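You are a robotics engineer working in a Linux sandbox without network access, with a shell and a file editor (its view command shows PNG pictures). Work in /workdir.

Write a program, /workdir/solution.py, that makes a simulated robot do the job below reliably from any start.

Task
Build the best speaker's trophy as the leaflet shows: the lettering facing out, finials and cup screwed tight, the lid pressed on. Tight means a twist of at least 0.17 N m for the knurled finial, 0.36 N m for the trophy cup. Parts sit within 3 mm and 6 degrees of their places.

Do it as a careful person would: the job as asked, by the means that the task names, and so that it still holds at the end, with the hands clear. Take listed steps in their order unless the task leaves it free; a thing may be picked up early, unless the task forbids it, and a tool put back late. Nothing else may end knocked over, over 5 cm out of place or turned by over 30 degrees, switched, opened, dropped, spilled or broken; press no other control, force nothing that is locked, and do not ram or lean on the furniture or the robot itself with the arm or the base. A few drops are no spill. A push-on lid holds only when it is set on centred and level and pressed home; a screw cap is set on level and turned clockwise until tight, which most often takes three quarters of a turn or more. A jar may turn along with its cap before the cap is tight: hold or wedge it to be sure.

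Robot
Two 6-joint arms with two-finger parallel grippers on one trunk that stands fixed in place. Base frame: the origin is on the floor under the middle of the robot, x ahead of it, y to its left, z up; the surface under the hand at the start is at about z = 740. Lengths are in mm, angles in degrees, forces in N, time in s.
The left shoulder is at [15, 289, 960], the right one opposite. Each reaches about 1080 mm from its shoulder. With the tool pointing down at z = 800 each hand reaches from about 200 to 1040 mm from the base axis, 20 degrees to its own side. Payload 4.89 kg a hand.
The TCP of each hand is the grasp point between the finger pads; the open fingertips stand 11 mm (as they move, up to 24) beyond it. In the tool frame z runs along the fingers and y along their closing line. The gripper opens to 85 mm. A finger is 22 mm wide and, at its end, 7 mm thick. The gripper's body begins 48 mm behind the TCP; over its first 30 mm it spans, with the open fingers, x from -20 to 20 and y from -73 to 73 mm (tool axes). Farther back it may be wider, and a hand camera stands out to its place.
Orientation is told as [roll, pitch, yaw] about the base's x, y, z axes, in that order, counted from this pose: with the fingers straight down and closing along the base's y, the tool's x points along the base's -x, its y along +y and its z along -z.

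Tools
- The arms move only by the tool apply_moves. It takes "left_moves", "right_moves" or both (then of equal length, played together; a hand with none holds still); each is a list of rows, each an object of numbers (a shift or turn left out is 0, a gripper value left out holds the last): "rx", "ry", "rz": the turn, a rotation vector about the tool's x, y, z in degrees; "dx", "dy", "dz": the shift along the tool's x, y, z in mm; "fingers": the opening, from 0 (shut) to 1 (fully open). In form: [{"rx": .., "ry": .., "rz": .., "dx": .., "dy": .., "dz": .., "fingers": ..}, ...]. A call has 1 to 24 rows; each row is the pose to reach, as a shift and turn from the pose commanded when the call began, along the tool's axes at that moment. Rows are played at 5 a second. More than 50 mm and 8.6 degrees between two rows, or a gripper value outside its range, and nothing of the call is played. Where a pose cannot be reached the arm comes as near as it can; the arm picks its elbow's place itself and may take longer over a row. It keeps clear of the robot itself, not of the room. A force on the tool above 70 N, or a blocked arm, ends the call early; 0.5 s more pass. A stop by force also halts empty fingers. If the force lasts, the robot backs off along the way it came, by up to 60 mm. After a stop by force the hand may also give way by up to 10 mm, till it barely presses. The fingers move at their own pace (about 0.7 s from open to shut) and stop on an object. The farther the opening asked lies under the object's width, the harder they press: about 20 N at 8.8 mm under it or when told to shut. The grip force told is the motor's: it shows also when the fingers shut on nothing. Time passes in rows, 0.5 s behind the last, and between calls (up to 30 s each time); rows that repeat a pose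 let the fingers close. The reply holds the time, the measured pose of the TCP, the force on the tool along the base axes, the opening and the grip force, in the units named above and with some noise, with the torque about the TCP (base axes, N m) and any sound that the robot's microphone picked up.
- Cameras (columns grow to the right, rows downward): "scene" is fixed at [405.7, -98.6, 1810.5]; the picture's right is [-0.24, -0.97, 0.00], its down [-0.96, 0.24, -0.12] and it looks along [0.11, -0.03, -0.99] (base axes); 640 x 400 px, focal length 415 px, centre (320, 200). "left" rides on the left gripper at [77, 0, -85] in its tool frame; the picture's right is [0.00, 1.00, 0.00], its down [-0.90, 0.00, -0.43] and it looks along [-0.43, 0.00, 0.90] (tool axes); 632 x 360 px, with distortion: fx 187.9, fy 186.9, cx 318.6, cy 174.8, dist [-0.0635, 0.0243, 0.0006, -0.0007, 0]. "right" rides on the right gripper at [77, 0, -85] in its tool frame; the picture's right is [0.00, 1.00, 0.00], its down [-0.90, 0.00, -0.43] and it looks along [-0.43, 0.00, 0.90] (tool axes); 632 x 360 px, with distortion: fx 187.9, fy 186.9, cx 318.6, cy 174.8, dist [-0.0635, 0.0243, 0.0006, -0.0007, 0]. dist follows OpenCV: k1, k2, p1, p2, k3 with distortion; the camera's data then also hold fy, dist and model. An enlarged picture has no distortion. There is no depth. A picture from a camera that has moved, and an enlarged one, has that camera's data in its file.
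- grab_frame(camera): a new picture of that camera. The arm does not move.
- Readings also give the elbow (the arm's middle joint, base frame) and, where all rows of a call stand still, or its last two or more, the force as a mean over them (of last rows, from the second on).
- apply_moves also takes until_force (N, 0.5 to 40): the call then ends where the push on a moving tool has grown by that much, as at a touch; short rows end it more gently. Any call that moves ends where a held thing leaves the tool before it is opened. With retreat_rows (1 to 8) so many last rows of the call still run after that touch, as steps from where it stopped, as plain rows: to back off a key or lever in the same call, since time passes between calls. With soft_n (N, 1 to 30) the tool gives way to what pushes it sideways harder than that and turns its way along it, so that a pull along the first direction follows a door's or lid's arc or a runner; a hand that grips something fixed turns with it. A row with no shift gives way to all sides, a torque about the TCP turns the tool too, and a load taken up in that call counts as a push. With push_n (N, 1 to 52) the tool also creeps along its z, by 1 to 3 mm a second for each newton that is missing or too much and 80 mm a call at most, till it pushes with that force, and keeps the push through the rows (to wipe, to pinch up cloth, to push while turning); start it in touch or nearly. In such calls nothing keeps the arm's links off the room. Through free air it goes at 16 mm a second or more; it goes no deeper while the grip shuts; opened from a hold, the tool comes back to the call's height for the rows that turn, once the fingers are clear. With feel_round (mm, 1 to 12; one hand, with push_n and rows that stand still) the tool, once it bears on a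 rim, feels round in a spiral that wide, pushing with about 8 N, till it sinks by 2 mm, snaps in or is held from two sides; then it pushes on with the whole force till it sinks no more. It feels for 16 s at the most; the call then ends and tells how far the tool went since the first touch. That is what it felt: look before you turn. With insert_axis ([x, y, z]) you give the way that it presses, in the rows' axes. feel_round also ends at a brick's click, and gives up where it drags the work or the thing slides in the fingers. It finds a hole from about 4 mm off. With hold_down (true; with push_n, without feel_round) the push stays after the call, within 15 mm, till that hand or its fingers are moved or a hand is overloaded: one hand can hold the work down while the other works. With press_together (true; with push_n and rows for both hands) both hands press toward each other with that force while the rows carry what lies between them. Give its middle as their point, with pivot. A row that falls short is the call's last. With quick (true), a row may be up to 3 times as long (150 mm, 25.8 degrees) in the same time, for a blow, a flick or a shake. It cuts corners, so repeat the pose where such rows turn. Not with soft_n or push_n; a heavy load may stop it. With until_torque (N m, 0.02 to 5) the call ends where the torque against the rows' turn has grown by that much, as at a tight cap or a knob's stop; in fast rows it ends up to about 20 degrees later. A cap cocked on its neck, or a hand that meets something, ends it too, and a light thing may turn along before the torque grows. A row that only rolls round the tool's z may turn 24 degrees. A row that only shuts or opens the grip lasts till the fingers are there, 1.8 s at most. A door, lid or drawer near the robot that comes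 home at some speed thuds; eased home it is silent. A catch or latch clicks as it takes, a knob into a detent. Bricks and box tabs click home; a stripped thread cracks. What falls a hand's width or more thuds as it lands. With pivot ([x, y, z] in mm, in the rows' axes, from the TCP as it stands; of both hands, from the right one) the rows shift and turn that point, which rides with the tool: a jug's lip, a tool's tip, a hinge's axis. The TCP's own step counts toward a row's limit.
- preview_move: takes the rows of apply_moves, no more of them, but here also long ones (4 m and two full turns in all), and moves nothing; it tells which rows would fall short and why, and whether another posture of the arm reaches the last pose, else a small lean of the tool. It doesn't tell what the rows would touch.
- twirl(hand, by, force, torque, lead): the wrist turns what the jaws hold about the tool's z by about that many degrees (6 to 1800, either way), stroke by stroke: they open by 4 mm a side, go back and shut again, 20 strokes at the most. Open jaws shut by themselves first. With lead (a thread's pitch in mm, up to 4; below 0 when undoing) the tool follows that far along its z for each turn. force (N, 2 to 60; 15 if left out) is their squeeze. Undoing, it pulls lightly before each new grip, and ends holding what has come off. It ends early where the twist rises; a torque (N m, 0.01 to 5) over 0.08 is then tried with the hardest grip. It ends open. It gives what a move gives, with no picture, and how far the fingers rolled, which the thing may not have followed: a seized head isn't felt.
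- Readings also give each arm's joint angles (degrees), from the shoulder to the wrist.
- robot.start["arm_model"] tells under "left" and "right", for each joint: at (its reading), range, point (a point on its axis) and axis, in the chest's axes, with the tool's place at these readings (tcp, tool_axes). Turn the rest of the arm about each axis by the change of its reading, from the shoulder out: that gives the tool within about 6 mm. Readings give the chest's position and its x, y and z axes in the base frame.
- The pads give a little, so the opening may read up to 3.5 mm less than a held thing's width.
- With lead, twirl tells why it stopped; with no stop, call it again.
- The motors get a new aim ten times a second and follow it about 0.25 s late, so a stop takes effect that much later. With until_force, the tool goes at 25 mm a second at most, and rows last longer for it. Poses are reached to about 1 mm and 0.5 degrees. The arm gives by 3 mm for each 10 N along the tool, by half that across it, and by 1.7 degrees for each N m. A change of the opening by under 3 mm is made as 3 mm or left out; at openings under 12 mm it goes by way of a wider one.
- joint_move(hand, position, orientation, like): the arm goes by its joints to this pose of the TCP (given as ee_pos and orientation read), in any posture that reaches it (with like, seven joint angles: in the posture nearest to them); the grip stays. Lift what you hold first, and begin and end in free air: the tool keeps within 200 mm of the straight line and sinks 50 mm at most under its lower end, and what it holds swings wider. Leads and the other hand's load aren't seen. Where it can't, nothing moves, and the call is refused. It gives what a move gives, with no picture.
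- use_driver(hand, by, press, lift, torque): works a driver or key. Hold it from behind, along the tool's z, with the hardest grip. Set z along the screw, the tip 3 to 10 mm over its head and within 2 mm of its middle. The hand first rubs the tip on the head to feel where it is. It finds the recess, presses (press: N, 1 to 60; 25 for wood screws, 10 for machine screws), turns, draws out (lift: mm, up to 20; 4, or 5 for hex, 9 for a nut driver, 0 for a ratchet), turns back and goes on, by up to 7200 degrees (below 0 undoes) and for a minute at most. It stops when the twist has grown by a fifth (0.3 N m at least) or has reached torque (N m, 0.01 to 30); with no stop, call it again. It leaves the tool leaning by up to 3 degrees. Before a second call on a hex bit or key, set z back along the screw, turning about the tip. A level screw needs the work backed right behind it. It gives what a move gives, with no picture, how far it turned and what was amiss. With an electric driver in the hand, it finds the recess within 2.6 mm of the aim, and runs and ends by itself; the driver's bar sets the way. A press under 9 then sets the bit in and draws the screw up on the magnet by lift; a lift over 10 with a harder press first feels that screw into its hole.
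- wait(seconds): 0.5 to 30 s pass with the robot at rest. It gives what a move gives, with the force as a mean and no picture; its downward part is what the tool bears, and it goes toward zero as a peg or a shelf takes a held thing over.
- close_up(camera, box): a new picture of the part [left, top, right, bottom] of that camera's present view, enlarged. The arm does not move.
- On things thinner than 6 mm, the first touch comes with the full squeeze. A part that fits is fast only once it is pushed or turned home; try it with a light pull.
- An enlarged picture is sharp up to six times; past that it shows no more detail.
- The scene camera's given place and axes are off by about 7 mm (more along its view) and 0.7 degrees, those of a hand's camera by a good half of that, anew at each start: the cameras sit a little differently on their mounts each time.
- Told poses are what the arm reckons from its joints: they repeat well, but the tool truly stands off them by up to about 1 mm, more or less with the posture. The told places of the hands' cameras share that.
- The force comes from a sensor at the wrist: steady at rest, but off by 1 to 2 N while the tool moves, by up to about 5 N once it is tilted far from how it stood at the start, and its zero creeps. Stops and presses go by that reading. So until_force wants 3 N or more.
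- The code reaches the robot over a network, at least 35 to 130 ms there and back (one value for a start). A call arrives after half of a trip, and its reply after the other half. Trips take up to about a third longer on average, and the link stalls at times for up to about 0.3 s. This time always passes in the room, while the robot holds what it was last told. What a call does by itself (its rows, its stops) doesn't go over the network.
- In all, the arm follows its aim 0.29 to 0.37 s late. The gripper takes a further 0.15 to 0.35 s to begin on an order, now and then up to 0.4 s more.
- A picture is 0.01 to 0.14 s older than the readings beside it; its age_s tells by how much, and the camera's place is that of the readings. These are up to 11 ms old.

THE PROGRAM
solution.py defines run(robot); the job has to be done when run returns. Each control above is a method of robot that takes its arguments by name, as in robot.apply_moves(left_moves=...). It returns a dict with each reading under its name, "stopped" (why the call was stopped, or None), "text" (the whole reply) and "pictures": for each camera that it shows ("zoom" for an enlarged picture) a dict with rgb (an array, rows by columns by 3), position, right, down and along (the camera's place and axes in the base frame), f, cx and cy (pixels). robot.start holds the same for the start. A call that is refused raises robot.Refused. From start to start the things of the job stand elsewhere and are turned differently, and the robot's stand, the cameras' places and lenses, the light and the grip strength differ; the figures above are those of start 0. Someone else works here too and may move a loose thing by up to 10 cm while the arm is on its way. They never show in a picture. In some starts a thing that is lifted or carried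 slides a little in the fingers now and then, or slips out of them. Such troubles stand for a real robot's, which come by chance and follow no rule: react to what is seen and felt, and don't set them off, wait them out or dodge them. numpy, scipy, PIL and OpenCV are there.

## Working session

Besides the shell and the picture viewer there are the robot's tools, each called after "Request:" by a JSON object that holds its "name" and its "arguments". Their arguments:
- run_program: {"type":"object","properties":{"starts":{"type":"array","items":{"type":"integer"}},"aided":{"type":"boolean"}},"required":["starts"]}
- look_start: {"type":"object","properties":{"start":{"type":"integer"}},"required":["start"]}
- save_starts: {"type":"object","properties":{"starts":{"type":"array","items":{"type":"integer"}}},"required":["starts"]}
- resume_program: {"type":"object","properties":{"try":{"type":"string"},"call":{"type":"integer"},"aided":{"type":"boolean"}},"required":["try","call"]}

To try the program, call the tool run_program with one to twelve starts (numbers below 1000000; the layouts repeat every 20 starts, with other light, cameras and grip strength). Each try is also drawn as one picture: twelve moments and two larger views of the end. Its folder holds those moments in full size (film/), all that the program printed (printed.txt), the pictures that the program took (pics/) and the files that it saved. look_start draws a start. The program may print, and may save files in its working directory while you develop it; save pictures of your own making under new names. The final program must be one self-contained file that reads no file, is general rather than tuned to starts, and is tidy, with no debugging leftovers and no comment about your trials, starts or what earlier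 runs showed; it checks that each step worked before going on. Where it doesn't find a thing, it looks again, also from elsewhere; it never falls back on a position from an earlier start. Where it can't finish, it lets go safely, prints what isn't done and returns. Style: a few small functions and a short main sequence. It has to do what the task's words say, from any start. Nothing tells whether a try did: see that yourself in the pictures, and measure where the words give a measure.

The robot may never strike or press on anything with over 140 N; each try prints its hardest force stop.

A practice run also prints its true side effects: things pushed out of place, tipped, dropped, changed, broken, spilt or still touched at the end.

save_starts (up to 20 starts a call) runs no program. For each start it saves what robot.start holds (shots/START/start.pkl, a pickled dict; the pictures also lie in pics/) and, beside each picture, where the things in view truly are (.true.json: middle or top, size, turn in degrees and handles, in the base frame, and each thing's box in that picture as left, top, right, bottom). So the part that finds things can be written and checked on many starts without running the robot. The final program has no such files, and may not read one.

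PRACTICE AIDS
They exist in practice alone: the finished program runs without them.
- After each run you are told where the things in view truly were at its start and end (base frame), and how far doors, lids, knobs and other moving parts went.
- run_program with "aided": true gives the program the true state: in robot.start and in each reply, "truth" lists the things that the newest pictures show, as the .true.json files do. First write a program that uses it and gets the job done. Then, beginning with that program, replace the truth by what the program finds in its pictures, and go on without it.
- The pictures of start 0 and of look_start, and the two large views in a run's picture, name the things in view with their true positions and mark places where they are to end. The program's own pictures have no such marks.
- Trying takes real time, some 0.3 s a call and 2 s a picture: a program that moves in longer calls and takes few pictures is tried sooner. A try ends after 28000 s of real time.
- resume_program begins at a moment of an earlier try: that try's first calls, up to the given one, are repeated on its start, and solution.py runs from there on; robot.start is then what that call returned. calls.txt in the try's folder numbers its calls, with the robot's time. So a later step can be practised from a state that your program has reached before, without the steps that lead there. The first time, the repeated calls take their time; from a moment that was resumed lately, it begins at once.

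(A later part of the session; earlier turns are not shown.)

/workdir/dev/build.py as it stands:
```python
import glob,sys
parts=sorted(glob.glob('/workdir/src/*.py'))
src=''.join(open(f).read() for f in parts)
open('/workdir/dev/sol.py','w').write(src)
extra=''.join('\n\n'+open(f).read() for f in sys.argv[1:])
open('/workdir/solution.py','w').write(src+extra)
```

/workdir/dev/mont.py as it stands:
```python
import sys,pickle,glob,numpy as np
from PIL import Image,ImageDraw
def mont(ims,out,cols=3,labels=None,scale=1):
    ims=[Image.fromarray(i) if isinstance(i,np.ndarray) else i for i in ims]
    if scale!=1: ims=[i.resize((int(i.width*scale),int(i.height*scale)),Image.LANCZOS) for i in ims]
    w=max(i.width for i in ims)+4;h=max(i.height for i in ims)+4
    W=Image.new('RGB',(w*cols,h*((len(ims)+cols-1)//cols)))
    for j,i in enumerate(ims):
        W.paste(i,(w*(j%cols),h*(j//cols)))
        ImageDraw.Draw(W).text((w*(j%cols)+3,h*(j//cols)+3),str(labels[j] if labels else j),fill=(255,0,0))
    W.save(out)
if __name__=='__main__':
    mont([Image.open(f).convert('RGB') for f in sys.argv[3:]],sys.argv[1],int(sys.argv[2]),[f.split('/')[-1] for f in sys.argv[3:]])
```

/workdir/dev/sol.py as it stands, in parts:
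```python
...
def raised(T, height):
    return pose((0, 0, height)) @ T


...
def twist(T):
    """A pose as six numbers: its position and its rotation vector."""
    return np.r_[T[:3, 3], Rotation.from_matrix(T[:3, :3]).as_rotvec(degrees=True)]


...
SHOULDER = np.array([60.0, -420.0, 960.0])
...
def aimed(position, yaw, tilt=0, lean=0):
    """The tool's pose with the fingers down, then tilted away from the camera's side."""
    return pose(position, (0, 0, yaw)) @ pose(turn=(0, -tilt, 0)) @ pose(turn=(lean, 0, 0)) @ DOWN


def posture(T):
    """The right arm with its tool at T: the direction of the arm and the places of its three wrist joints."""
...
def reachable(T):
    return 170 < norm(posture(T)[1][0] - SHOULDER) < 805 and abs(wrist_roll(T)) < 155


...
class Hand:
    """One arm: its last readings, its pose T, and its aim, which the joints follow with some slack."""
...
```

```bash
cd /workdir; sed -n '/===== finial (-55/,$p' runs/020_start91/log.txt | grep -vE 'trave|scores|turn' | sed -n 8,75p | cut -c1-190
```

```text
t763.2 take 429.1 -309.1 788.5 -19.9 -0.3 -0.2 g24.1/22 F 1.8 0.0 -1.4 Q -0.01 0.26 0.01 j16 
  # pick 
  # roomiest room 5.7 [606. -87. 886.  14.   0.  -0.]
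t766.2 put 429.3 -308.6 874.5 -19.9 27.5 0.0 g24.1/22 F 0.1 1.4 -1.9 Q -0.19 -0.07 -0.12 j21 
t768.0 put 457.5 -280.3 899.6 -19.9 27.5 0.0 g33.5/0 F -0.4 0.8 -1.4 Q -0.11 -0.13 -0.04 j25 !! heard: thud
t769.5 open_ 457.7 -280.4 899.7 -19.9 27.5 0.0 g0.0/18 F -0.6 0.6 -1.6 Q -0.08 -0.16 -0.02 j25 
t771.3 let_g 457.7 -280.2 949.4 -19.9 27.5 0.0 g0.0/18 F 0.1 0.6 -1.3 Q -0.08 -0.05 -0.06 j25 
  # survey base(593,-143) riser(483,-290) finial(481,-204) lid(392,-236) finial(490,-349)! cup(573,-301) holder(691,-94) leaflet(838,-135)
  # 127 sight trophy 0.82 d [-0.1  0.8  0. ] yaw -0.1 rot 0.0
  # 127 check finial 0.07 d [-0.2 -0.  -1.4] yaw 0.0 rot 0.0
  # 129 sight trophy 0.80 d [ 0.2 -0.2  0. ] yaw 0.0 rot 0.0
  # 129 check finial 0.05 d [-0.  -0.1 -2.4] yaw 0.0 rot 0.3
  # 131 sight trophy 0.80 d [-0.3  0.  -0. ] yaw -0.0 rot 0.0
  # 131 check finial 0.06 d [ 0.3 -0.2 -2.3] yaw 0.0 rot 0.4
  # recover 
  # roomiest room 15.0 [ 481. -204.  768.   14.   -0.   -0.]
  #> take ('finial', array([ 481.5, -203.5,  752.9]))
  # 132 sight finial 0.81 d [ 0.2  0.6 -0. ] yaw -3.4 rot 0.0
t861.3 take 481.9 -203.3 768.5 10.7 -0.2 -0.2 g46.8/0 F 1.0 0.3 -0.3 Q -0.06 0.14 0.03 j0 
t863.1 open_ 481.9 -203.3 768.4 10.7 -0.2 -0.2 g24.4/22 F 0.6 0.2 -0.4 Q -0.04 0.09 0.04 j0 
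  # 133 take finial 0.78 d [-0.2  0.  -0. ] yaw -0.0 rot 0.0
t864.9 take 481.5 -203.5 788.1 10.7 -0.2 -0.2 g24.4/22 F 0.6 0.4 -1.8 Q -0.07 0.11 -0.02 j0 
  # pick 
  # roomiest room 5.7 [606. -87. 886.  14.   0.   0.]
  # 134 sight trophy 0.82 d [0.1 0.3 0. ] yaw -0.1 rot 0.0
  # 135 still finial 0.81 d [0. 0. 0.] yaw 0.0 rot 0.0
t872.9 put 606.6 -87.4 909.9 13.6 -0.0 0.0 g24.4/22 F 0.7 0.0 -1.1 Q 0.00 0.11 0.03 j6 
t877.0 lower 606.2 -86.8 892.6 13.7 -0.0 0.0 g24.1/21 F 0.9 1.7 -1.9 Q -0.11 0.16 0.04 j6 !! stopped in row 18 TOUCH
  # lower 0.2
  # put 
  # wind 2125
  # wind 180
  # wind -2395
  # TROUBLE in screw the thread did not run tight
  #> set_down 
  # roomiest room 15.0 [530.  40. 768.  45.  -0.  -0.]
  # 136 SLID finial 0.80 d [ 1.3 -0.   3. ] yaw 0.0 rot 0.2
t1054.1 lower 529.1 39.2 764.2 45.3 0.1 -0.1 g24.1/22 F 0.8 0.7 -0.4 Q -0.11 0.13 0.02 j-13 
t1055.5 lower 529.1 39.2 764.2 45.3 0.1 -0.1 g24.1/21 F 1.0 0.6 0.4 Q -0.08 0.15 0.01 j-13 !! stopped in row 4 TOUCH
  # lower -1.1
t1057.1 open_ 529.1 39.2 764.1 45.3 0.1 -0.1 g39.6/0 F 0.8 0.9 -0.5 Q -0.14 0.13 0.02 j-13 
t1058.8 let_g 529.2 39.3 814.7 45.3 0.1 -0.1 g39.6/0 F 0.9 1.1 -1.2 Q -0.17 0.16 0.00 j-13 
  # set_down [530.    40.   739.88   0.     0.    30.  ]
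t1060.6 let_g 529.1 39.2 863.7 45.3 0.1 -0.1 g39.6/0 F 0.7 0.1 -1.0 Q -0.03 0.11 0.01 j-13 
  # survey base(593,-143) riser(483,-290) finial(490,-349)! finial(528,38) lid(393,-236) cup(573,-301) holder(690,-94) leaflet(838,-135)
  # recover 
  # roomiest room -inf None
  # roomiest room -8.4 [ 503. -347.  767.    9.  -45.   -0.]
  #> take ('finial', array([ 489.6, -348.7,  752.4]))
  # 147 sight finial 1.00 d [-0.4  0.2 -0. ] yaw 0.1 rot 0.1
t1134.3 take 504.4 -346.9 772.0 9.0 -44.5 0.3 g47.6/0 F 1.2 0.1 -0.1 Q -0.11 0.18 0.00 j-9 !! stopped in row 19 TOUCH
  # TROUBLE in take the hand met something on its way down to the finial
t1136.1 let_g 504.0 -347.3 822.4 9.0 -44.6 0.2 g47.6/0 F 2.4 0.3 -1.2 Q -0.15 0.41 -0.02 j-9 
  # survey base(593,-143) riser(483,-290) finial(529,38) finial(490,-349)! lid(392,-236) cup(573,-301) holder(691,-94) leaflet(838,-135)
  # recover 
  # roomiest room 15.0 [529.  38. 768.  32.   0.  -0.]
  #> take ('finial', array([528.6,  38.2, 752.9]))
  # 158 sight finial 0.79 d [-0.   0.3 -0. ] yaw 0.2 rot 0.0
t1212.7 take 529.6 38.6 768.9 31.9 0.3 0.2 g47.6/0 F 0.9 0.0 0.0 Q -0.04 0.14 0.02 j1 
t1214.3 open_ 529.7 38.6 769.0 31.9 0.3 0.1 g24.8/22 F 0.8 0.6 0.0 Q -0.16 0.12 0.02 j1 
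  # 159 take finial 0.77 d [ 0.3  0.  -0. ] yaw 0.0 rot 0.0
t1216.1 take 529.3 38.6 788.9 31.9 0.3 0.2 g24.8/21 F 0.9 0.4 -0.9 Q -0.07 0.14 0.00 j1 
  # pick 
  # roomiest room 6.3 [608. -88. 887.  13.   0.   0.]
  # 160 sight trophy 0.84 d [0.  0.9 0. ] yaw 0.0 rot 0.0
  # 161 still finial 0.75 d [0. 0. 0.] yaw 0.0 rot 0.0
t1224.3 put 607.6 -87.0 911.0 13.3 0.2 0.3 g24.8/22 F 0.8 0.8 -0.5 Q -0.14 0.12 0.02 j6 
t1228.6 lower 607.3 -86.8 893.1 13.3 0.2 0.2 g24.8/22 F -0.3 0.1 0.1 Q -0.11 0.06 0.04 j6 !! stopped in row 18 TOUCH
```

```bash
cd /workdir; sed -n '/===== finial (-55/,$p' runs/020_start91/log.txt | grep -E 'turn|wind' | awk '/wind/{print} /^t/ && !/\/0 /{printf "%s %s %s%s| ", $5,$9,$17,($19?"STOP":"")}'; echo;  sed -n '/===== plate/,/===== bubble/p' runs/020_start95/log.txt | grep -E '#' | grep -v scores | cut -c1-120 | sed -n 8,24p; echo; sed -n '/===== column (55/,$p' runs/020_start95/log.txt | grep -B12 -m2 'TROUBLE' | grep -v scores| cut -c1-200 | tail -27
```

```text
892.2 g24.1/22 0.05| 890.2 g24.8/22 0.03| 888.8 g24.8/22 0.03| 887.9 g24.1/22 0.03| 887.4 g24.8/22 0.05| 886.4 g24.8/22 0.04| 885.3 g24.4/22 0.06|   # wind 2125
883.4 g24.4/21 0.03| 882.9 g24.8/22 0.17| 881.8 g24.4/22 0.11| 881.7 g24.8/22 0.12|   # wind 180
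882.2 g24.4/22 -0.01| 882.8 g24.4/22 0.00| 883.4 g24.8/22 -0.02| 883.7 g24.8/22 -0.01| 885.1 g24.1/22 -0.01| 885.4 g24.8/22 -0.03| 886.2 g24.8/22 -0.02| 887.0 g24.1/22 -0.02|   # wind -2395
892.7 g24.8/22 0.03| 891.7 g24.4/21 0.04| 889.4 g24.1/22 0.03| 888.0 g24.1/22 0.05| 887.5 g24.8/22 0.03| 887.1 g24.8/22 0.03| 885.6 g24.1/22 0.02|   # wind 2124
885.1 g24.8/22 0.19| 884.2 g24.8/22 0.06| 883.7 g24.4/22 -0.02STOP|   # wind 101

  # roomiest room 6.9 [535. -88. 809.  87.  -0.  -0.]
  #> set_down 
  # roomiest room 15.0 [320. -50. 778.  30.   0.  -0.]
  # 16 still plate 0.67 d [0. 0. 0.] yaw 0.0 rot 0.0
  # lower -0.1
  # set_down [ 320.    -50.    740.12   -0.     -0.   -150.  ]
  # survey base(568,-91) plate(320,-50) finial(688,-221) riser(366,-348) foot(466,2) column(520,-245) finial(440,-318) s
  # recover 
  # 23 sight plate 0.60 d [-0.3  1.6 -0. ] yaw 0.6 rot 0.0
  # print_contrast 0.54
  # roomiest room 15.0 [320. -48. 779.  31.  -0.  -0.]
  #> take ('plate', array([319.7, -48.4, 757.1]))
  # 24 sight plate 0.41 d [0.2 0.3 0. ] yaw 3.5 rot 0.0
  # TROUBLE in take the plate is not where it was
  # survey base(568,-91) plate(320,-48) finial(688,-221) foot(466,2) riser(366,-348) finial(440,-317) shelf(696,117) foo
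  # recover 
  # 31 sight plate 0.62 d [ 0.  -0.1 -0. ] yaw -0.0 rot 0.0

  # roomiest room 15.0 [414. 162. 796.  75.   0.   0.]
  #> take ('column', array([413.7, 162.4, 774.1]))
t744.5 trave 413.8 162.4 849.7 74.8 0.1 0.0 g52.1/0 F 0.1 -0.2 0.5 Q 0.03 0.01 -0.02 j-28 
t745.7 trave 413.6 162.4 849.1 74.8 0.1 0.0 g52.1/0 F -0.2 -0.4 0.7 Q 0.05 -0.02 -0.01 j-28 
  # 112 sight column 0.82 d [ 0.6 -0.2  0. ] yaw -0.8 rot 0.0
t749.6 take 414.8 162.4 796.2 74.0 0.1 0.0 g52.1/0 F 0.3 0.6 0.6 Q -0.10 0.03 -0.03 j-27 
t751.4 open_ 414.8 162.5 796.3 74.0 0.1 0.0 g28.7/30 F 0.4 0.6 0.8 Q -0.10 0.03 -0.03 j-27 
  # 113 take column 0.69 d [ 0.1 -0.   0. ] yaw -0.0 rot 0.0
t753.3 take 414.7 162.4 816.3 74.0 0.1 0.0 g28.7/30 F -0.8 -0.7 -0.9 Q 0.09 -0.10 -0.02 j-27 
  # pick 
  # roomiest room 11.5 [ 575. -148.  834.   57.    0.   -0.]
t755.8 trave 442.2 109.5 966.3 71.1 0.1 -0.1 g0.0/24 F -0.4 0.0 -0.1 Q -0.02 -0.04 -0.02 j-29 !! heard: thud | stopped in row 6 the held thing left the tool
  # TROUBLE in put the arm did not get through: stopped in row 6 (right hand): the held thing left the tool; the commanded pose is now the measured one
--
t822.6 trave 503.2 -214.7 980.1 42.3 15.3 0.1 g0.0/24 F -0.9 0.8 0.5 Q -0.13 -0.11 -0.07 j-37 
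  # 125 sight trophy 0.76 d [ 0.1  0.  -0. ] yaw -0.0 rot 0.0
  # 125 check column 0.02 d [0.2 0.  0.1] yaw -0.0 rot 0.0
t827.8 trave 509.4 -75.4 977.9 -47.8 15.2 -0.1 g0.0/24 F 0.2 -0.5 -0.4 Q 0.04 0.02 -0.02 j78 
  # 127 sight trophy 0.84 d [-0.1  0.1 -0. ] yaw -0.2 rot 0.0
  # 127 check column 0.01 d [-0.2  0.1  0.4] yaw 0.0 rot 1.1
  # recover 
  # roomiest room -inf None
  # roomiest room 15.0 [358. 213. 767. 138. -45.   0.]
  #> take ('column', array([370.5, 201.6, 755.1]))
t834.4 trave 391.6 147.3 944.7 96.2 -31.6 -0.2 g52.5/0 F 0.2 -0.6 -0.3 Q 0.00 0.03 -0.01 j-36 
t837.2 trave 357.6 212.0 890.1 138.4 -45.1 -0.1 g52.5/0 F -0.8 0.1 0.0 Q -0.06 -0.04 0.01 j-64 
  # TROUBLE in take the arm did not get through: None
```

```bash
cd /workdir; sed -n '/===== column (55/,$p' runs/020_start96/log.txt | grep -vE 'trave|scores|check|sight trophy' | sed -n 12,52p | cut -c1-170; grep -E '=====|sight (trophy|base)' runs/020_start96/log.txt | awk '/=====/{printf "\n%s", $2} /sight/{printf " [%s %s]", $2, $(NF-2)}'; cd dev;  python mont.py ../tmp/m.png 2 ../runs/020_start91/n030* ../runs/020_start91/n040* $(ls ../runs/020_start95/n*sight_plate* | sed -n 3,4p) $(ls ../runs/020_start96/n*sight_column* | sed -n 3,6p)
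```

```text
  # roomiest room 3.7 [680. 115. 766.  45.  45.  -0.]
  #> take ('column', array([691.6, 126.2, 754.6]))
  # 114 sight column 0.57 d [6.8 4.1 0. ] yaw -3.5 rot 3.5
t770.8 take 686.3 119.6 773.9 41.4 45.1 0.4 g52.4/0 F -1.1 -1.3 0.0 Q 0.15 -0.15 0.00 j-9 !! hardest press of base, trunk or arm so far: 31 N | stopped in row 12 TOUCH
  # TROUBLE in take the hand met something on its way down to the column
t772.5 let_g 685.9 119.7 823.8 41.4 45.1 0.3 g52.4/0 F -1.0 -0.9 -1.5 Q 0.14 -0.17 -0.02 j-9 !! hardest press of base, trunk or arm so far: 31 N
  # survey base(604,-89) finial(622,-289) riser(569,-345) finial(363,-129) lid(578,-222) column(692,126)! cup(417,-44) holder(687,-63) leaflet(844,-161)
  # recover 
  # roomiest room -inf None
  # roomiest room 3.7 [680. 114. 766.  45.  45.  -0.]
  #> take ('column', array([692. , 126. , 754.6]))
  # 123 sight column 0.46 d [5.  9.3 0. ] yaw 0.2 rot 0.2
  # TROUBLE in take the column is not where it was
t837.9 let_g 680.5 114.2 870.0 44.8 45.1 0.2 g52.4/0 F -1.7 -0.8 -1.0 Q 0.10 -0.20 -0.07 j-12 !! hardest press of base, trunk or arm so far: 31 N
  # survey base(604,-89) finial(622,-289) riser(569,-345) finial(363,-129) lid(578,-222) column(692,126)! cup(417,-44) holder(687,-63) leaflet(844,-161)
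  # recover 
  # roomiest room -inf None
  # roomiest room 4.0 [680. 114. 766.  45.  45.  -0.]
  #> take ('column', array([691.9, 126. , 754.6]))
  # 132 sight column 0.55 d [7.  4.4 0. ] yaw -3.5 rot 3.5
t902.6 take 686.7 120.1 773.8 41.6 45.2 0.3 g52.4/0 F -0.8 -0.7 -0.6 Q 0.10 -0.11 0.01 j-9 !! hardest press of base, trunk or arm so far: 31 N | stopped in row 13 TOUCH
  # TROUBLE in take the hand met something on its way down to the column
t904.4 let_g 686.2 119.8 824.0 41.6 45.2 0.1 g52.4/0 F -1.6 -1.0 -1.1 Q 0.13 -0.21 -0.04 j-9 !! hardest press of base, trunk or arm so far: 31 N
  # survey base(604,-89) finial(622,-289) riser(569,-345) finial(363,-129) column(692,126)! lid(578,-222) cup(417,-44) holder(688,-63) leaflet(844,-161)
  # recover 
  # roomiest room -inf None
  # roomiest room 3.7 [681. 115. 766.  45.  45.  -0.]
  #> take ('column', array([692.3, 126.2, 754.5]))
  # 141 sight column 0.58 d [6.2 4.8 0. ] yaw -3.6 rot 3.6
t969.0 take 686.9 120.5 773.7 41.0 45.1 0.3 g52.4/0 F -1.2 -1.3 -0.6 Q 0.13 -0.17 0.01 j-9 !! hardest press of base, trunk or arm so far: 31 N | stopped in row 13 TOUCH
  # TROUBLE in take the hand met something on its way down to the column
t970.7 let_g 686.4 120.4 824.1 41.0 45.0 0.2 g52.4/0 F -1.4 -1.1 -1.9 Q 0.19 -0.26 -0.03 j-9 !! hardest press of base, trunk or arm so far: 31 N
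  # survey base(604,-89) finial(621,-289) riser(568,-345) finial(362,-129) column(692,126)! lid(578,-222) cup(418,-44) holder(687,-63) leaflet(844,-161)
  # recover 
  # roomiest room -inf None
  # roomiest room 3.8 [680. 114. 766.  45.  45.  -0.]
  #> take ('column', array([692. , 126.1, 754.5]))
  # 150 sight column 0.46 d [4.7 9.3 0. ] yaw 0.3 rot 0.3
  # TROUBLE in take the column is not where it was
t1034.7 let_g 680.9 114.3 870.1 44.9 45.2 -0.0 g52.4/0 F -1.4 -0.7 -1.7 Q 0.13 -0.22 -0.07 j-12 !! hardest press of base, trunk or arm so far: 31 N
  # survey base(604,-89) finial(622,-289) riser(569,-345) finial(363,-129) column(692,127)! lid(578,-222) holder(687,-62) cup(418,-44) leaflet(844,-161)

plate [26 0.3] [29 0.1]
bubble [43 0.5] [46 -0.0]
foot [49 0.1] [52 -0.1]
foot [55 -0.1] [58 0.2]
column [72 0.4] [74 0.1] [76 0.0] [101 0.3] [104 -0.1]
column
```

View /workdir/tmp/m.png

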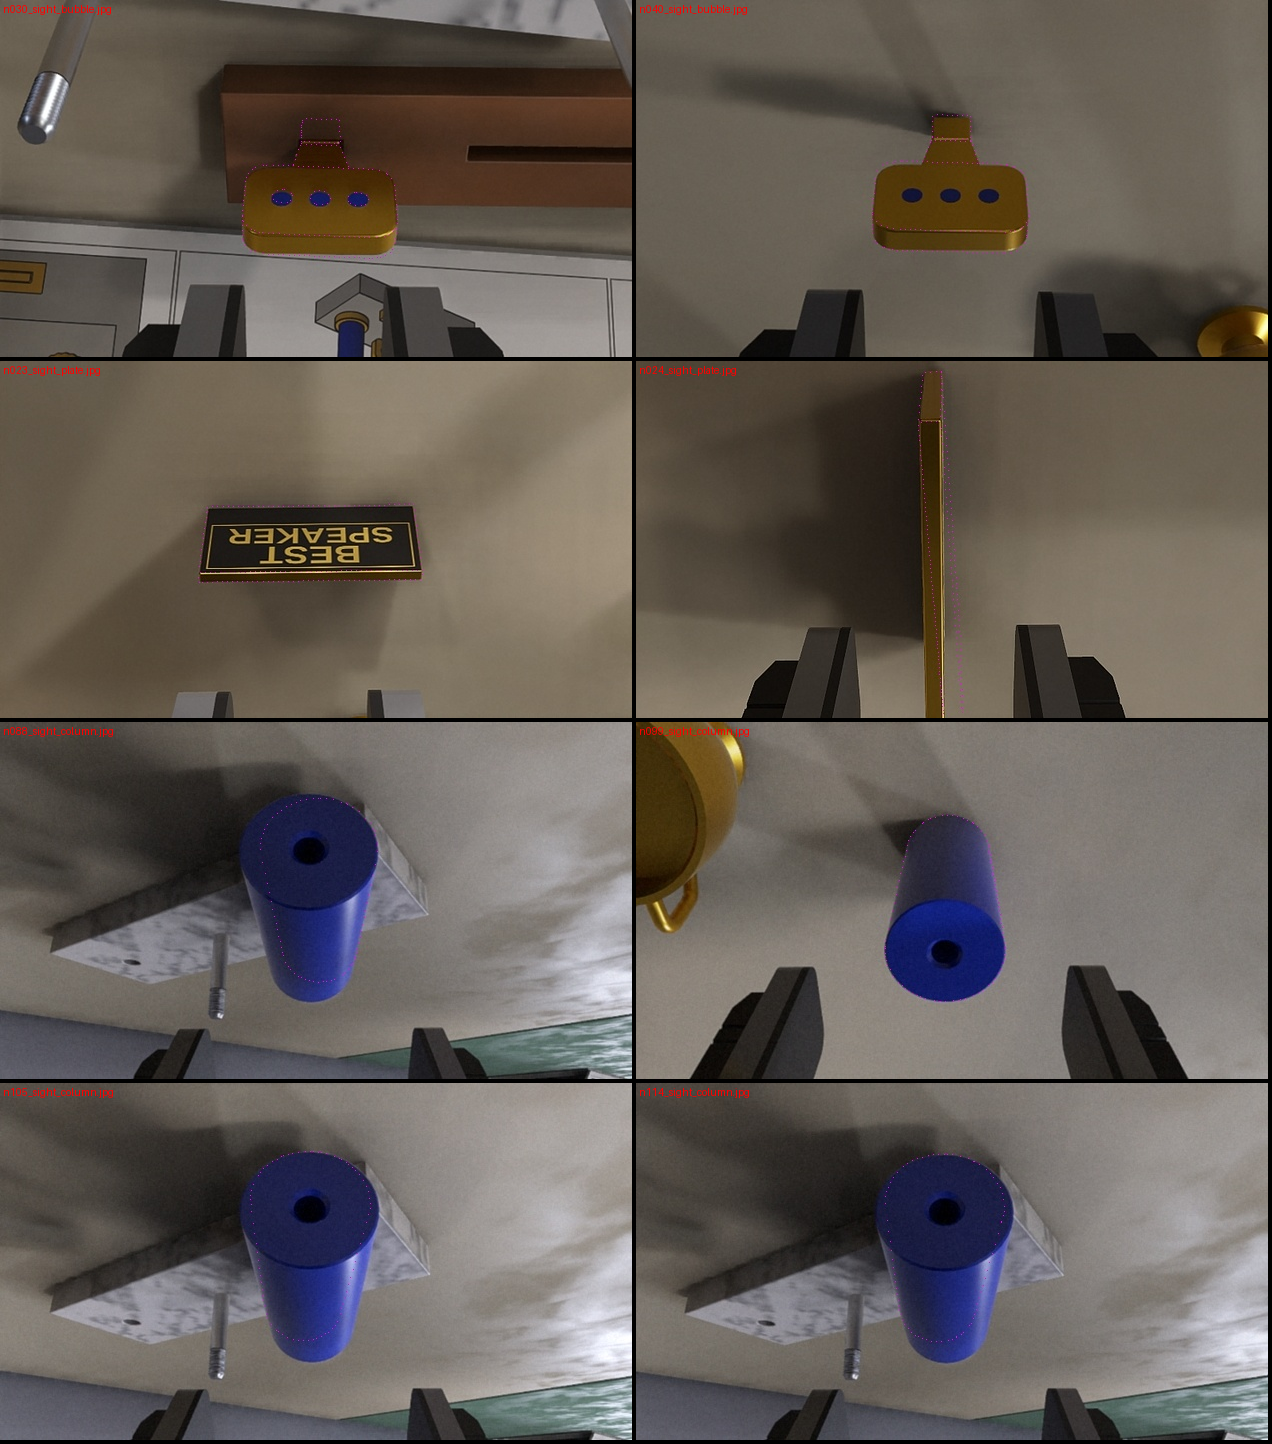

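```bash
cd /workdir; grep ' 827.8 s' runs/020_start95/calls.txt; cat > dev/x10.py <<'EOF'
def run(robot):
    hand = Hand(robot, 'right')
    for at in ((358, 213, 820, 138, -45), (358, 213, 767, 138, -45), (380, 190, 767, -42, -45), (380, 190, 767, 138, 45), (358, 213, 767, 138, 0), (450, -300, 780, 20, -60), (450, -300, 780, 20, 60)):
        T = aimed(at[:3], *at[3:]); A = raised(T, 930 - at[2])
        rows = [dict(zip(("dx", "dy", "dz", "rx", "ry", "rz"), twist(inv(hand.aim) @ X).round(3).tolist())) for X in (A, T)]
        r = robot.preview_move(right_moves=rows)
        print(at, reachable(T), posture(T)[1].round(), round(norm(posture(T)[1][0] - SHOULDER)), list(r.keys()), r['stopped'], r['text'][:500])
EOF
python dev/build.py dev/dbg.py dev/x10.py
```

```text
320 827.8 s apply_moves
```

```bash
cd /workdir; wc -l src/*.py; cat src/10_shapes.py src/20_vision.py
```

```text
  189 src/10_shapes.py
  174 src/20_vision.py
  135 src/30_find.py
  128 src/40_hand.py
  350 src/50_job.py
   99 src/60_main.py
 1075 total
"""Builds the best speaker's trophy in the order of its leaflet.

The right hand does the work. Its camera finds every part by fitting the part's known
shape to the edges and colours in a picture. Lengths are in mm, angles in degrees,
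poses are 4 x 4 matrices in the robot's base frame.
"""
from collections import namedtuple
from functools import cached_property, lru_cache

import cv2
import numpy as np
from numpy.linalg import inv, norm
from scipy.spatial import ConvexHull
from scipy.spatial.transform import Rotation


# ---------------------------------------------------------------- poses

def pose(shift=(0, 0, 0), turn=(0, 0, 0)):
    """The pose with this position and this rotation vector."""
    T = np.eye(4)
    T[:3, :3] = Rotation.from_rotvec(np.array(turn, float), degrees=True).as_matrix()
    T[:3, 3] = shift
    return T


def spin(yaw):
    return pose(turn=(0, 0, yaw))


def raised(T, height):
    return pose((0, 0, height)) @ T


def moved(T, points):
    return np.asarray(points, float) @ T[:3, :3].T + T[:3, 3]


def twist(T):
    """A pose as six numbers: its position and its rotation vector."""
    return np.r_[T[:3, 3], Rotation.from_matrix(T[:3, :3]).as_rotvec(degrees=True)]


def heading(T):
    """How far the pose's y axis is turned from the base's y, seen from above."""
    return np.degrees(np.arctan2(-T[0, 1], T[1, 1]))


def wrapped(angle, period=360):
    return (angle + period / 2) % period - period / 2


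# ---------------------------------------------------------------- shapes

TABLE, GOLD, BLUE, GREY, WOOD = range(5)


class Shape:
    """Convex pieces (points, colour), the main one first, and flat marks such as holes (ring, normal, colour)."""

    def __init__(self, pieces, marks=()):
        self.pieces, self.marks = list(pieces), list(marks)
        self.planes, edges = [], []
        for points, colour in self.pieces:
            hull = ConvexHull(points)
            self.planes.append(np.unique(hull.equations.round(5), axis=0))
            face, corner = np.nonzero(hull.neighbors > np.arange(len(hull.neighbors))[:, None])
            a, b = points[hull.simplices[face, corner - 1]], points[hull.simplices[face, corner - 2]]
            n, m = hull.equations[face, :3], hull.equations[hull.neighbors[face, corner], :3]
            bend = (n * m).sum(1)
            edges.append(np.c_[a, b, n, m, -1.2 * (n + m), bend < 0.5, np.full(len(a), colour)][bend < 0.99999])
        for ring, normal, colour in self.marks:
            outward = 2 * (ring - ring.mean(0)) / norm(ring - ring.mean(0), axis=1, keepdims=True)
            n = np.tile(normal, (len(ring), 1))
            edges.append(np.c_[ring, np.roll(ring, 1, 0), n, n, outward, np.tile([1, colour], (len(ring), 1))])
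        edges = np.vstack(edges)
        self.a, self.b, self.n, self.m, self.inward = np.split(edges[:, :15], 5, axis=1)
        self.sharp, self.colour = edges[:, 15] > 0, edges[:, 16].astype(int)
        self.points = np.vstack([points for points, _ in self.pieces])
        self.middle = (self.points.min(0) + self.points.max(0)) / 2
        self.radius = norm(self.points - self.middle, axis=1).max()
        self.body, self.main_colour = self.pieces[0]

    def joined(self, other, T):
        """This shape with another one set on it at T."""
        return Shape(self.pieces + [(moved(T, p), c) for p, c in other.pieces],
                     self.marks + [(moved(T, r), T[:3, :3] @ n, c) for r, n, c in other.marks])

    def hides(self, eye, points):
        """Which of the points lie behind or inside this shape, seen from the eye."""
        hidden = np.zeros(len(points), bool)
        for planes in self.planes:
            near = planes[:, :3] @ eye + planes[:, 3] + 0.15
            far = points @ planes[:, :3].T + planes[:, 3] + 0.15
            open_ = np.flatnonzero(~((near > 0) & (far > 0)).any(1))
            cut = near / (near - far[open_] + 1e-12)
            enter = np.where(near > 0, cut, 0).max(1)
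            leave = np.where((near <= 0) & (far[open_] > 0), cut, 1).min(1)
            hidden[open_[enter < leave]] = True
        return hidden

    def outline(self, eye, step):
        """Points on the edges that show from the eye, step radians apart, and each one's edge."""
        facing = ((eye - self.a) * self.n).sum(1) > 0
        shown = np.flatnonzero((facing != (((eye - self.a) * self.m).sum(1) > 0)) | (facing & self.sharp))
        a, along = self.a[shown], (self.b - self.a)[shown]
        length = norm(np.cross(a - eye, along), axis=1) / ((a - eye) ** 2).sum(1)
        ends = np.cumsum(length)
        at = np.arange(step / 2, ends[-1], step)
        i = np.searchsorted(ends, at)
        points = a[i] + along[i] * (1 - (ends[i] - at) / length[i])[:, None]
        free = ~self.hides(eye, points)
        return points[free], shown[i][free]

    @cached_property
    def skin(self):
        """Points all over the surface, a few mm apart."""
        points, step = [], 8
        for corners, _ in self.pieces:
            for a, b, c in corners[ConvexHull(corners).simplices]:
                n = int(max(norm(a - b), norm(b - c), norm(c - a)) / step) + 1
                points += [a + (b - a) * i / n + (c - a) * j / n for i in range(n + 1) for j in range(n + 1 - i)]
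        points = np.array(points)
        return points[np.unique((points / 5).round(), axis=0, return_index=True)[1]]


def circle(r, z, x=0, y=0):
    angle = np.linspace(0, 2 * np.pi, 36, endpoint=False)
    return np.c_[x + r * np.cos(angle), y + r * np.sin(angle), np.full(36, z)]


def oblong(length, width, z, x=0, y=0):
    return np.array([[x + i * length / 2, y + j * width / 2, z] for i, j in ((1, 1), (-1, 1), (-1, -1), (1, -1))])


def box(length, width, low, high, x=0, y=0):
    return np.r_[oblong(length, width, low, x, y), oblong(length, width, high, x, y)]


def turned(*profile, x=0, y=0):
    return np.vstack([circle(r, z, x, y) for r, z in profile])


def rod(low, high, x=0, y=0):
    return turned((3, low), (3, high - 1.3), (1.8, high), x=x, y=y)


def tube(x0, z0, x1, z1):
    ball = turned((1, -1.75), (2, 0), (1, 1.75))[::4]
    return np.r_[ball + (x0, 0, z0), ball + (x1, 0, z1)]


def bore(radius, height, colour, x=0):
    return [(circle(radius, height, x), (0, 0, 1), colour), (circle(radius, 0, x), (0, 0, -1), colour)]


def make_shapes():
    """Every shape stands on z = 0, with its length along x and its front toward -y."""
    arc = np.radians(np.arange(0, 91, 15))
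    head = np.array([[i * (15 + 7 * np.cos(a)), j * 4, 39 + k * (8 + 7 * np.sin(a))]
                     for a in arc for i in (-1, 1) for j in (-1, 1) for k in (-1, 1)])
    dots = [(circle(3, 4, x)[:, [0, 2, 1]] * (1, -1, 1) + (0, 0, 38), (0, -1, 0), GOLD) for x in (-11, 0, 11)]
    ball = turned(*[(11 * np.sin(a), 47 - 11 * np.cos(a)) for a in np.radians(np.arange(40, 176, 15))])
    bends = [(29, 52), (35, 52), (38, 47), (37, 33), (26, 27.5)]
    handles = [(tube(*p, *q) * (side, 1, 1), GOLD) for p, q in zip(bends, bends[1:]) for side in (-1, 1)]
    return {
        "base": Shape([(box(170, 90, 0, 28), GREY), (box(81, 13.2, 28, 40, y=-33), GOLD),
                       (rod(28, 132, -55, 12), GREY), (rod(28, 132, 55, 12), GREY)],
                      [(oblong(71.2, 5.2, 40, y=-33), (0, 0, 1), GOLD), (oblong(12.7, 8.8, 28, y=12), (0, 0, 1), GREY)]),
        "holder": Shape([(box(160, 44, 0, 16), WOOD)]),
        "leaflet": Shape([(np.r_[oblong(430, 194, 0, y=89), oblong(430, 4, 265, y=126)], GREY)]),
        "plate": Shape([(box(70, 4, 0, 34), GOLD)]),
        "bubble": Shape([(head, GOLD), (np.r_[oblong(12, 6, 12), oblong(18, 6, 25)], GOLD),
                         (box(12, 8, 0, 12), GOLD)], dots),
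        "foot": Shape([(turned((20, 0), (20, 9.2), (19.2, 10)), GOLD)], bore(4.4, 10, GOLD)),
        "column": Shape([(turned((14.2, 0), (15, 0.8), (15, 67.2), (14.2, 68)), BLUE)], bore(3.5, 67, BLUE)),
        "shelf": Shape([(box(149.7, 51.6, 0, 12), GREY), (rod(12, 45), GREY)],
                       bore(3.7, 11.5, GREY, -55) + bore(3.7, 11.5, GREY, 55)),
        "finial": Shape([(turned((12.5, 0), (12.5, 16), (10.5, 20.5), (6, 24.3), (0.5, 26)), GOLD)]),
        "riser": Shape([(turned((16.2, 0), (17, 0.8), (17, 21.2), (16.2, 22)), BLUE)], bore(3.5, 21, BLUE)),
        "cup": Shape([(turned((8, 12), (14, 16), (22, 24), (26, 36), (26.5, 58)), GOLD),
                      (turned((16, 0), (16, 3), (8, 7)), GOLD), (turned((8, 6), (8, 13)), GOLD)] + handles,
                     [(circle(23.3, 58), (0, 0, 1), GOLD)]),
        "lid": Shape([(turned((27.5, 6), (27.5, 8), (7, 17)), GOLD), (turned((23, 0), (23, 6.5)), GOLD),
                      (turned((6, 16), (7.8, 40)), GOLD), (ball, GREY)]),
    }


SHAPES = make_shapes()


# ---------------------------------------------------------------- seeing

class Lens:
    """What is learnt about the hand camera: its way from the TCP, its true mount, its scale, the table's tint."""

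    def __init__(self):
        self.lever, self.mount, self.scale, self.tint = None, np.eye(4), 1.0, None


class View:
    """An enlarged picture, taken with the tool at the given pose and fingers of the given shape."""

    def __init__(self, picture, lens, tool, fingers):
        self.rgb, self.lens, self.fingers, tcp = picture["rgb"].astype(np.float32), lens, (fingers, tool), tool[:3, 3]
        self.f, self.centre = picture["f"], np.array([picture["cx"], picture["cy"]]) - 0.5
        axes = Rotation.from_matrix(np.column_stack([picture["right"], picture["down"], picture["along"]]))
        smooth = np.log(cv2.GaussianBlur(self.rgb, (0, 0), 1) + 8)
        tint = smooth[..., :2] - smooth[..., 1:]
        if lens.tint is None:
            lens.lever, lens.tint = axes.inv().apply(picture["position"] - tcp), np.median(tint, axis=(0, 1))
        self.told = pose(tcp + axes.apply(lens.lever), axes.as_rotvec(degrees=True))
        red, yellow = np.moveaxis(tint - lens.tint, 2, 0)
        self.colours = np.select([(red > 0.18) & (abs(yellow - 0.2) < 0.28), yellow > 0.25, yellow < -0.3, yellow < -0.06],
                                 [WOOD, GOLD, BLUE, GREY], TABLE).astype(np.uint8)
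        white = np.exp([lens.tint[0], 0, -lens.tint[1]]) * np.percentile(self.rgb[..., 1], 65)
        mix = np.array([[0.3, 0.5, 0.2], [1.2, 0, -1.2], [0.7, -1.4, 0.7]])
        self.channels, self.slopes = ((self.rgb / white) @ mix.T).astype(np.float32), {}

    @property
    def camera(self):
        return self.told @ self.lens.mount

    def project(self, points):
        camera = self.camera
        local = (points - camera[:3, 3]) @ camera[:3, :3]
        return local[..., :2] / np.maximum(local[..., 2:], 1) * self.f * self.lens.scale + self.centre

    def ground(self, pixel, z):
        """Where a pixel's ray comes down to the height z."""
        camera = self.camera
        ray = camera[:3, :3] @ np.r_[(pixel - self.centre) / self.f / self.lens.scale, 1]
        return camera[:3, 3] + ray * (z - camera[2, 3]) / min(ray[2], -0.01)

    def pixel_size(self, point):
        return (point - self.camera[:3, 3]) @ self.camera[:3, 2] / self.f

    def edge(self, pixels, normals, blur):
        """The contrast across the normals at these pixels, less the contrast along them."""
        if blur not in self.slopes:
            smooth = cv2.GaussianBlur(self.channels, (0, 0), blur)
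            dx, dy = cv2.Sobel(smooth, -1, 1, 0) * blur / 3, cv2.Sobel(smooth, -1, 0, 1) * blur / 3
            self.slopes[blur] = np.dstack([(dx * dx).sum(2), (dx * dy).sum(2), (dy * dy).sum(2)])
        xx, xy, yy = np.moveaxis(cv2.remap(self.slopes[blur], pixels.astype(np.float32), None, cv2.INTER_LINEAR), 2, 0)
        a, b = normals[..., 0], normals[..., 1]
        across = np.maximum(xx * a * a + 2 * xy * a * b + yy * b * b, 0)
        return np.sqrt(across) - np.sqrt(np.maximum(xx + yy - across, 0))

    def shows(self, points, others):
        """Which of the points are in the picture, and neither behind the fingers nor behind other shapes."""
        pixels = self.project(points)
        shown = ((pixels > 3) & (pixels < np.array(self.rgb.shape[1::-1]) - 4)).all(1)
        for shape, T in (self.fingers, *others):
            shown[shown] = ~shape.hides(moved(inv(T), self.camera[:3, 3]), moved(inv(T), points[shown]))
        return shown

    def outline(self, shape, T, others=(), spacing=4):
        """The shape's visible edge points (in its own frame), their edges, pixels and normals."""
        points, edges = shape.outline(moved(inv(T), self.camera[:3, 3]), spacing / self.f)
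        shown = self.shows(moved(T, points), others)
        points, edges, pixels = points[shown], edges[shown], self.project(moved(T, points[shown]))
        along = self.project(moved(T, points + 0.01 * (shape.b - shape.a)[edges])) - pixels
        return points, edges, pixels, along[:, ::-1] * (1, -1) / (norm(along, axis=1, keepdims=True) + 1e-12)


def alike(colours, others):
    """Whether colours match; gold in the shade looks like wood."""
    return np.where(colours == WOOD, GOLD, colours) == np.where(others == WOOD, GOLD, others)


def agreement(views, shape, T, shifts, blur, others=()):
    """For each shift of T: the share of the outline that lies on an edge of the right colour."""
    total, count = np.zeros(len(shifts)), 1e-9
    for view in views:
        points, edges, _, normals = view.outline(shape, T, others, spacing=2 + blur)
        if len(points) < 10:
            continue
        edge = view.edge(view.project(moved(T, points) + shifts[:, None]), normals, blur)
        inside = view.project(moved(T, points + shape.inward[edges]) + shifts[:, None]).astype(np.float32)
        wanted = shape.colour[edges]
        right = alike(cv2.remap(view.colours, inside, None, cv2.INTER_NEAREST), wanted)
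        rarity = (((normals @ normals.T) ** 8).sum(1) + 3) ** -0.7
        total += (np.sqrt(np.clip(edge / np.where(wanted == GREY, 0.15, 0.35), 0, 1)) * (0.3 + 0.7 * right)) @ rarity
        count += rarity.sum()
    return total / count


def search(views, shape, T, reach, yaws=(0,), others=(), axes=np.eye(3)[:2]):
    """The best pose among T's turns about the vertical and its shifts by up to reach along two axes."""
    middle = pose(moved(T, shape.middle))
    guesses = [middle @ spin(yaw) @ inv(middle) @ T for yaw in yaws]
    size = min(abs(view.pixel_size(middle[:3, 3])) for view in views)
    for _ in range(2):
        count = min(int(reach / size / 1.5) + 1, 14)
        blur = int(np.clip(reach / size / count, 1, 6))
        ticks = np.linspace(-reach, reach, 2 * count + 1)
        shifts = np.stack(np.meshgrid(ticks, ticks), -1).reshape(-1, 2) @ axes
        scores = np.array([agreement(views, shape, guess, shifts, blur, others) for guess in guesses])
        i, j = np.unravel_index(scores.argmax(), scores.shape)
        guesses, reach = [pose(shifts[j]) @ guesses[i]], reach / count * 1.5
    return guesses[0]


def edge_targets(view, shape, T, reach, others):
    """For the shape's outline: its points, the nearest strong edges, normals and weights."""
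    points, _, pixels, normals = view.outline(shape, T, others)
    if not len(points):
        return points, pixels, normals, np.zeros(0)
    steps = np.arange(-reach, reach + 0.1, 0.25)
    edge = view.edge(pixels[:, None] + steps[:, None] * normals[:, None], normals[:, None], 1 if reach < 5 else 2)
    best = (edge * np.exp(-0.5 * (steps / reach) ** 2)).argmax(1)
    peak = edge[np.arange(len(edge)), best]
    crest = np.maximum(edge - 0.7 * peak[:, None], 0) * (abs(steps - steps[best][:, None]) < 1.3)
    offset = (crest * steps).sum(1) / (crest.sum(1) + 1e-9)
    weight = np.clip((peak - 0.02) / 0.1, 0, 1) * (best > 0) * (best < len(steps) - 1)
    return points, pixels + offset[:, None] * normals, normals, weight


def adjust(views, shape, place, spread, others=(), reaches=(8, 5, 3, 2, 2)):
    """Fits the numbers x, of the given spreads, so that the shape at place(x) lies on the edges."""
    spread = np.array(spread, float)
    x = np.zeros(len(spread))
    for reach in reaches:
        targets = [edge_targets(view, shape, place(x), reach, others) for view in views]

        def misses(x):
            T = place(x)
            return np.concatenate([((view.project(moved(T, points)) - pixels) * normals).sum(1)
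                                   for view, (points, pixels, normals, _) in zip(views, targets)])

        weight, miss = np.concatenate([target[3] for target in targets]) / 4, misses(x)
        slope = np.array([(misses(x + step) - miss) / 0.01 for step in 0.01 * np.eye(len(x))]).T
        change = np.zeros(len(x))
        for _ in range(8):
            trust = weight / (1 + ((miss + slope @ change) / (reach / 3)) ** 2)
            change = np.linalg.solve(slope.T @ (slope * trust[:, None]) + np.diag(spread ** -2),
                                     -slope.T @ (trust * miss) - x / spread ** 2)
        x = x + change
    return place(x)


def fit(views, shape, T, spread, others=(), axes=np.eye(4), reaches=(8, 5, 3, 2, 2)):
    """Refines T within the spreads (three shifts, three turns, along the given axes) and scores it."""
    frame = axes.copy()
    frame[:3, 3] = moved(T, shape.middle)
    local = inv(frame) @ T
    T = adjust(views, shape, lambda x: frame @ pose(x[:3], x[3:]) @ local, spread, others, reaches)
    return T, agreement(views, shape, T, np.zeros((1, 3)), 2, others)[0]


ON_TABLE = (30, 30, 0.05, 0.005, 0.005, 10)


def calibrate(views, lens, base):
    """Finds the camera's true mount and scale together with the base's pose, from several sides."""
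    mount, scale = lens.mount, lens.scale

    def place(x):
        lens.mount, lens.scale = mount @ pose(x[:3], x[3:6]), scale * (1 + x[6] / 100)
        return base @ pose(x[7:10], (0, 0, x[10]))

    return adjust(views, SHAPES["base"], place, (5, 5, 8, 0.7, 0.7, 0.7, 1, 20, 20, 2, 10),
                  reaches=(24, 16, 12, 8, 8, 5, 3, 3, 2, 2))
```

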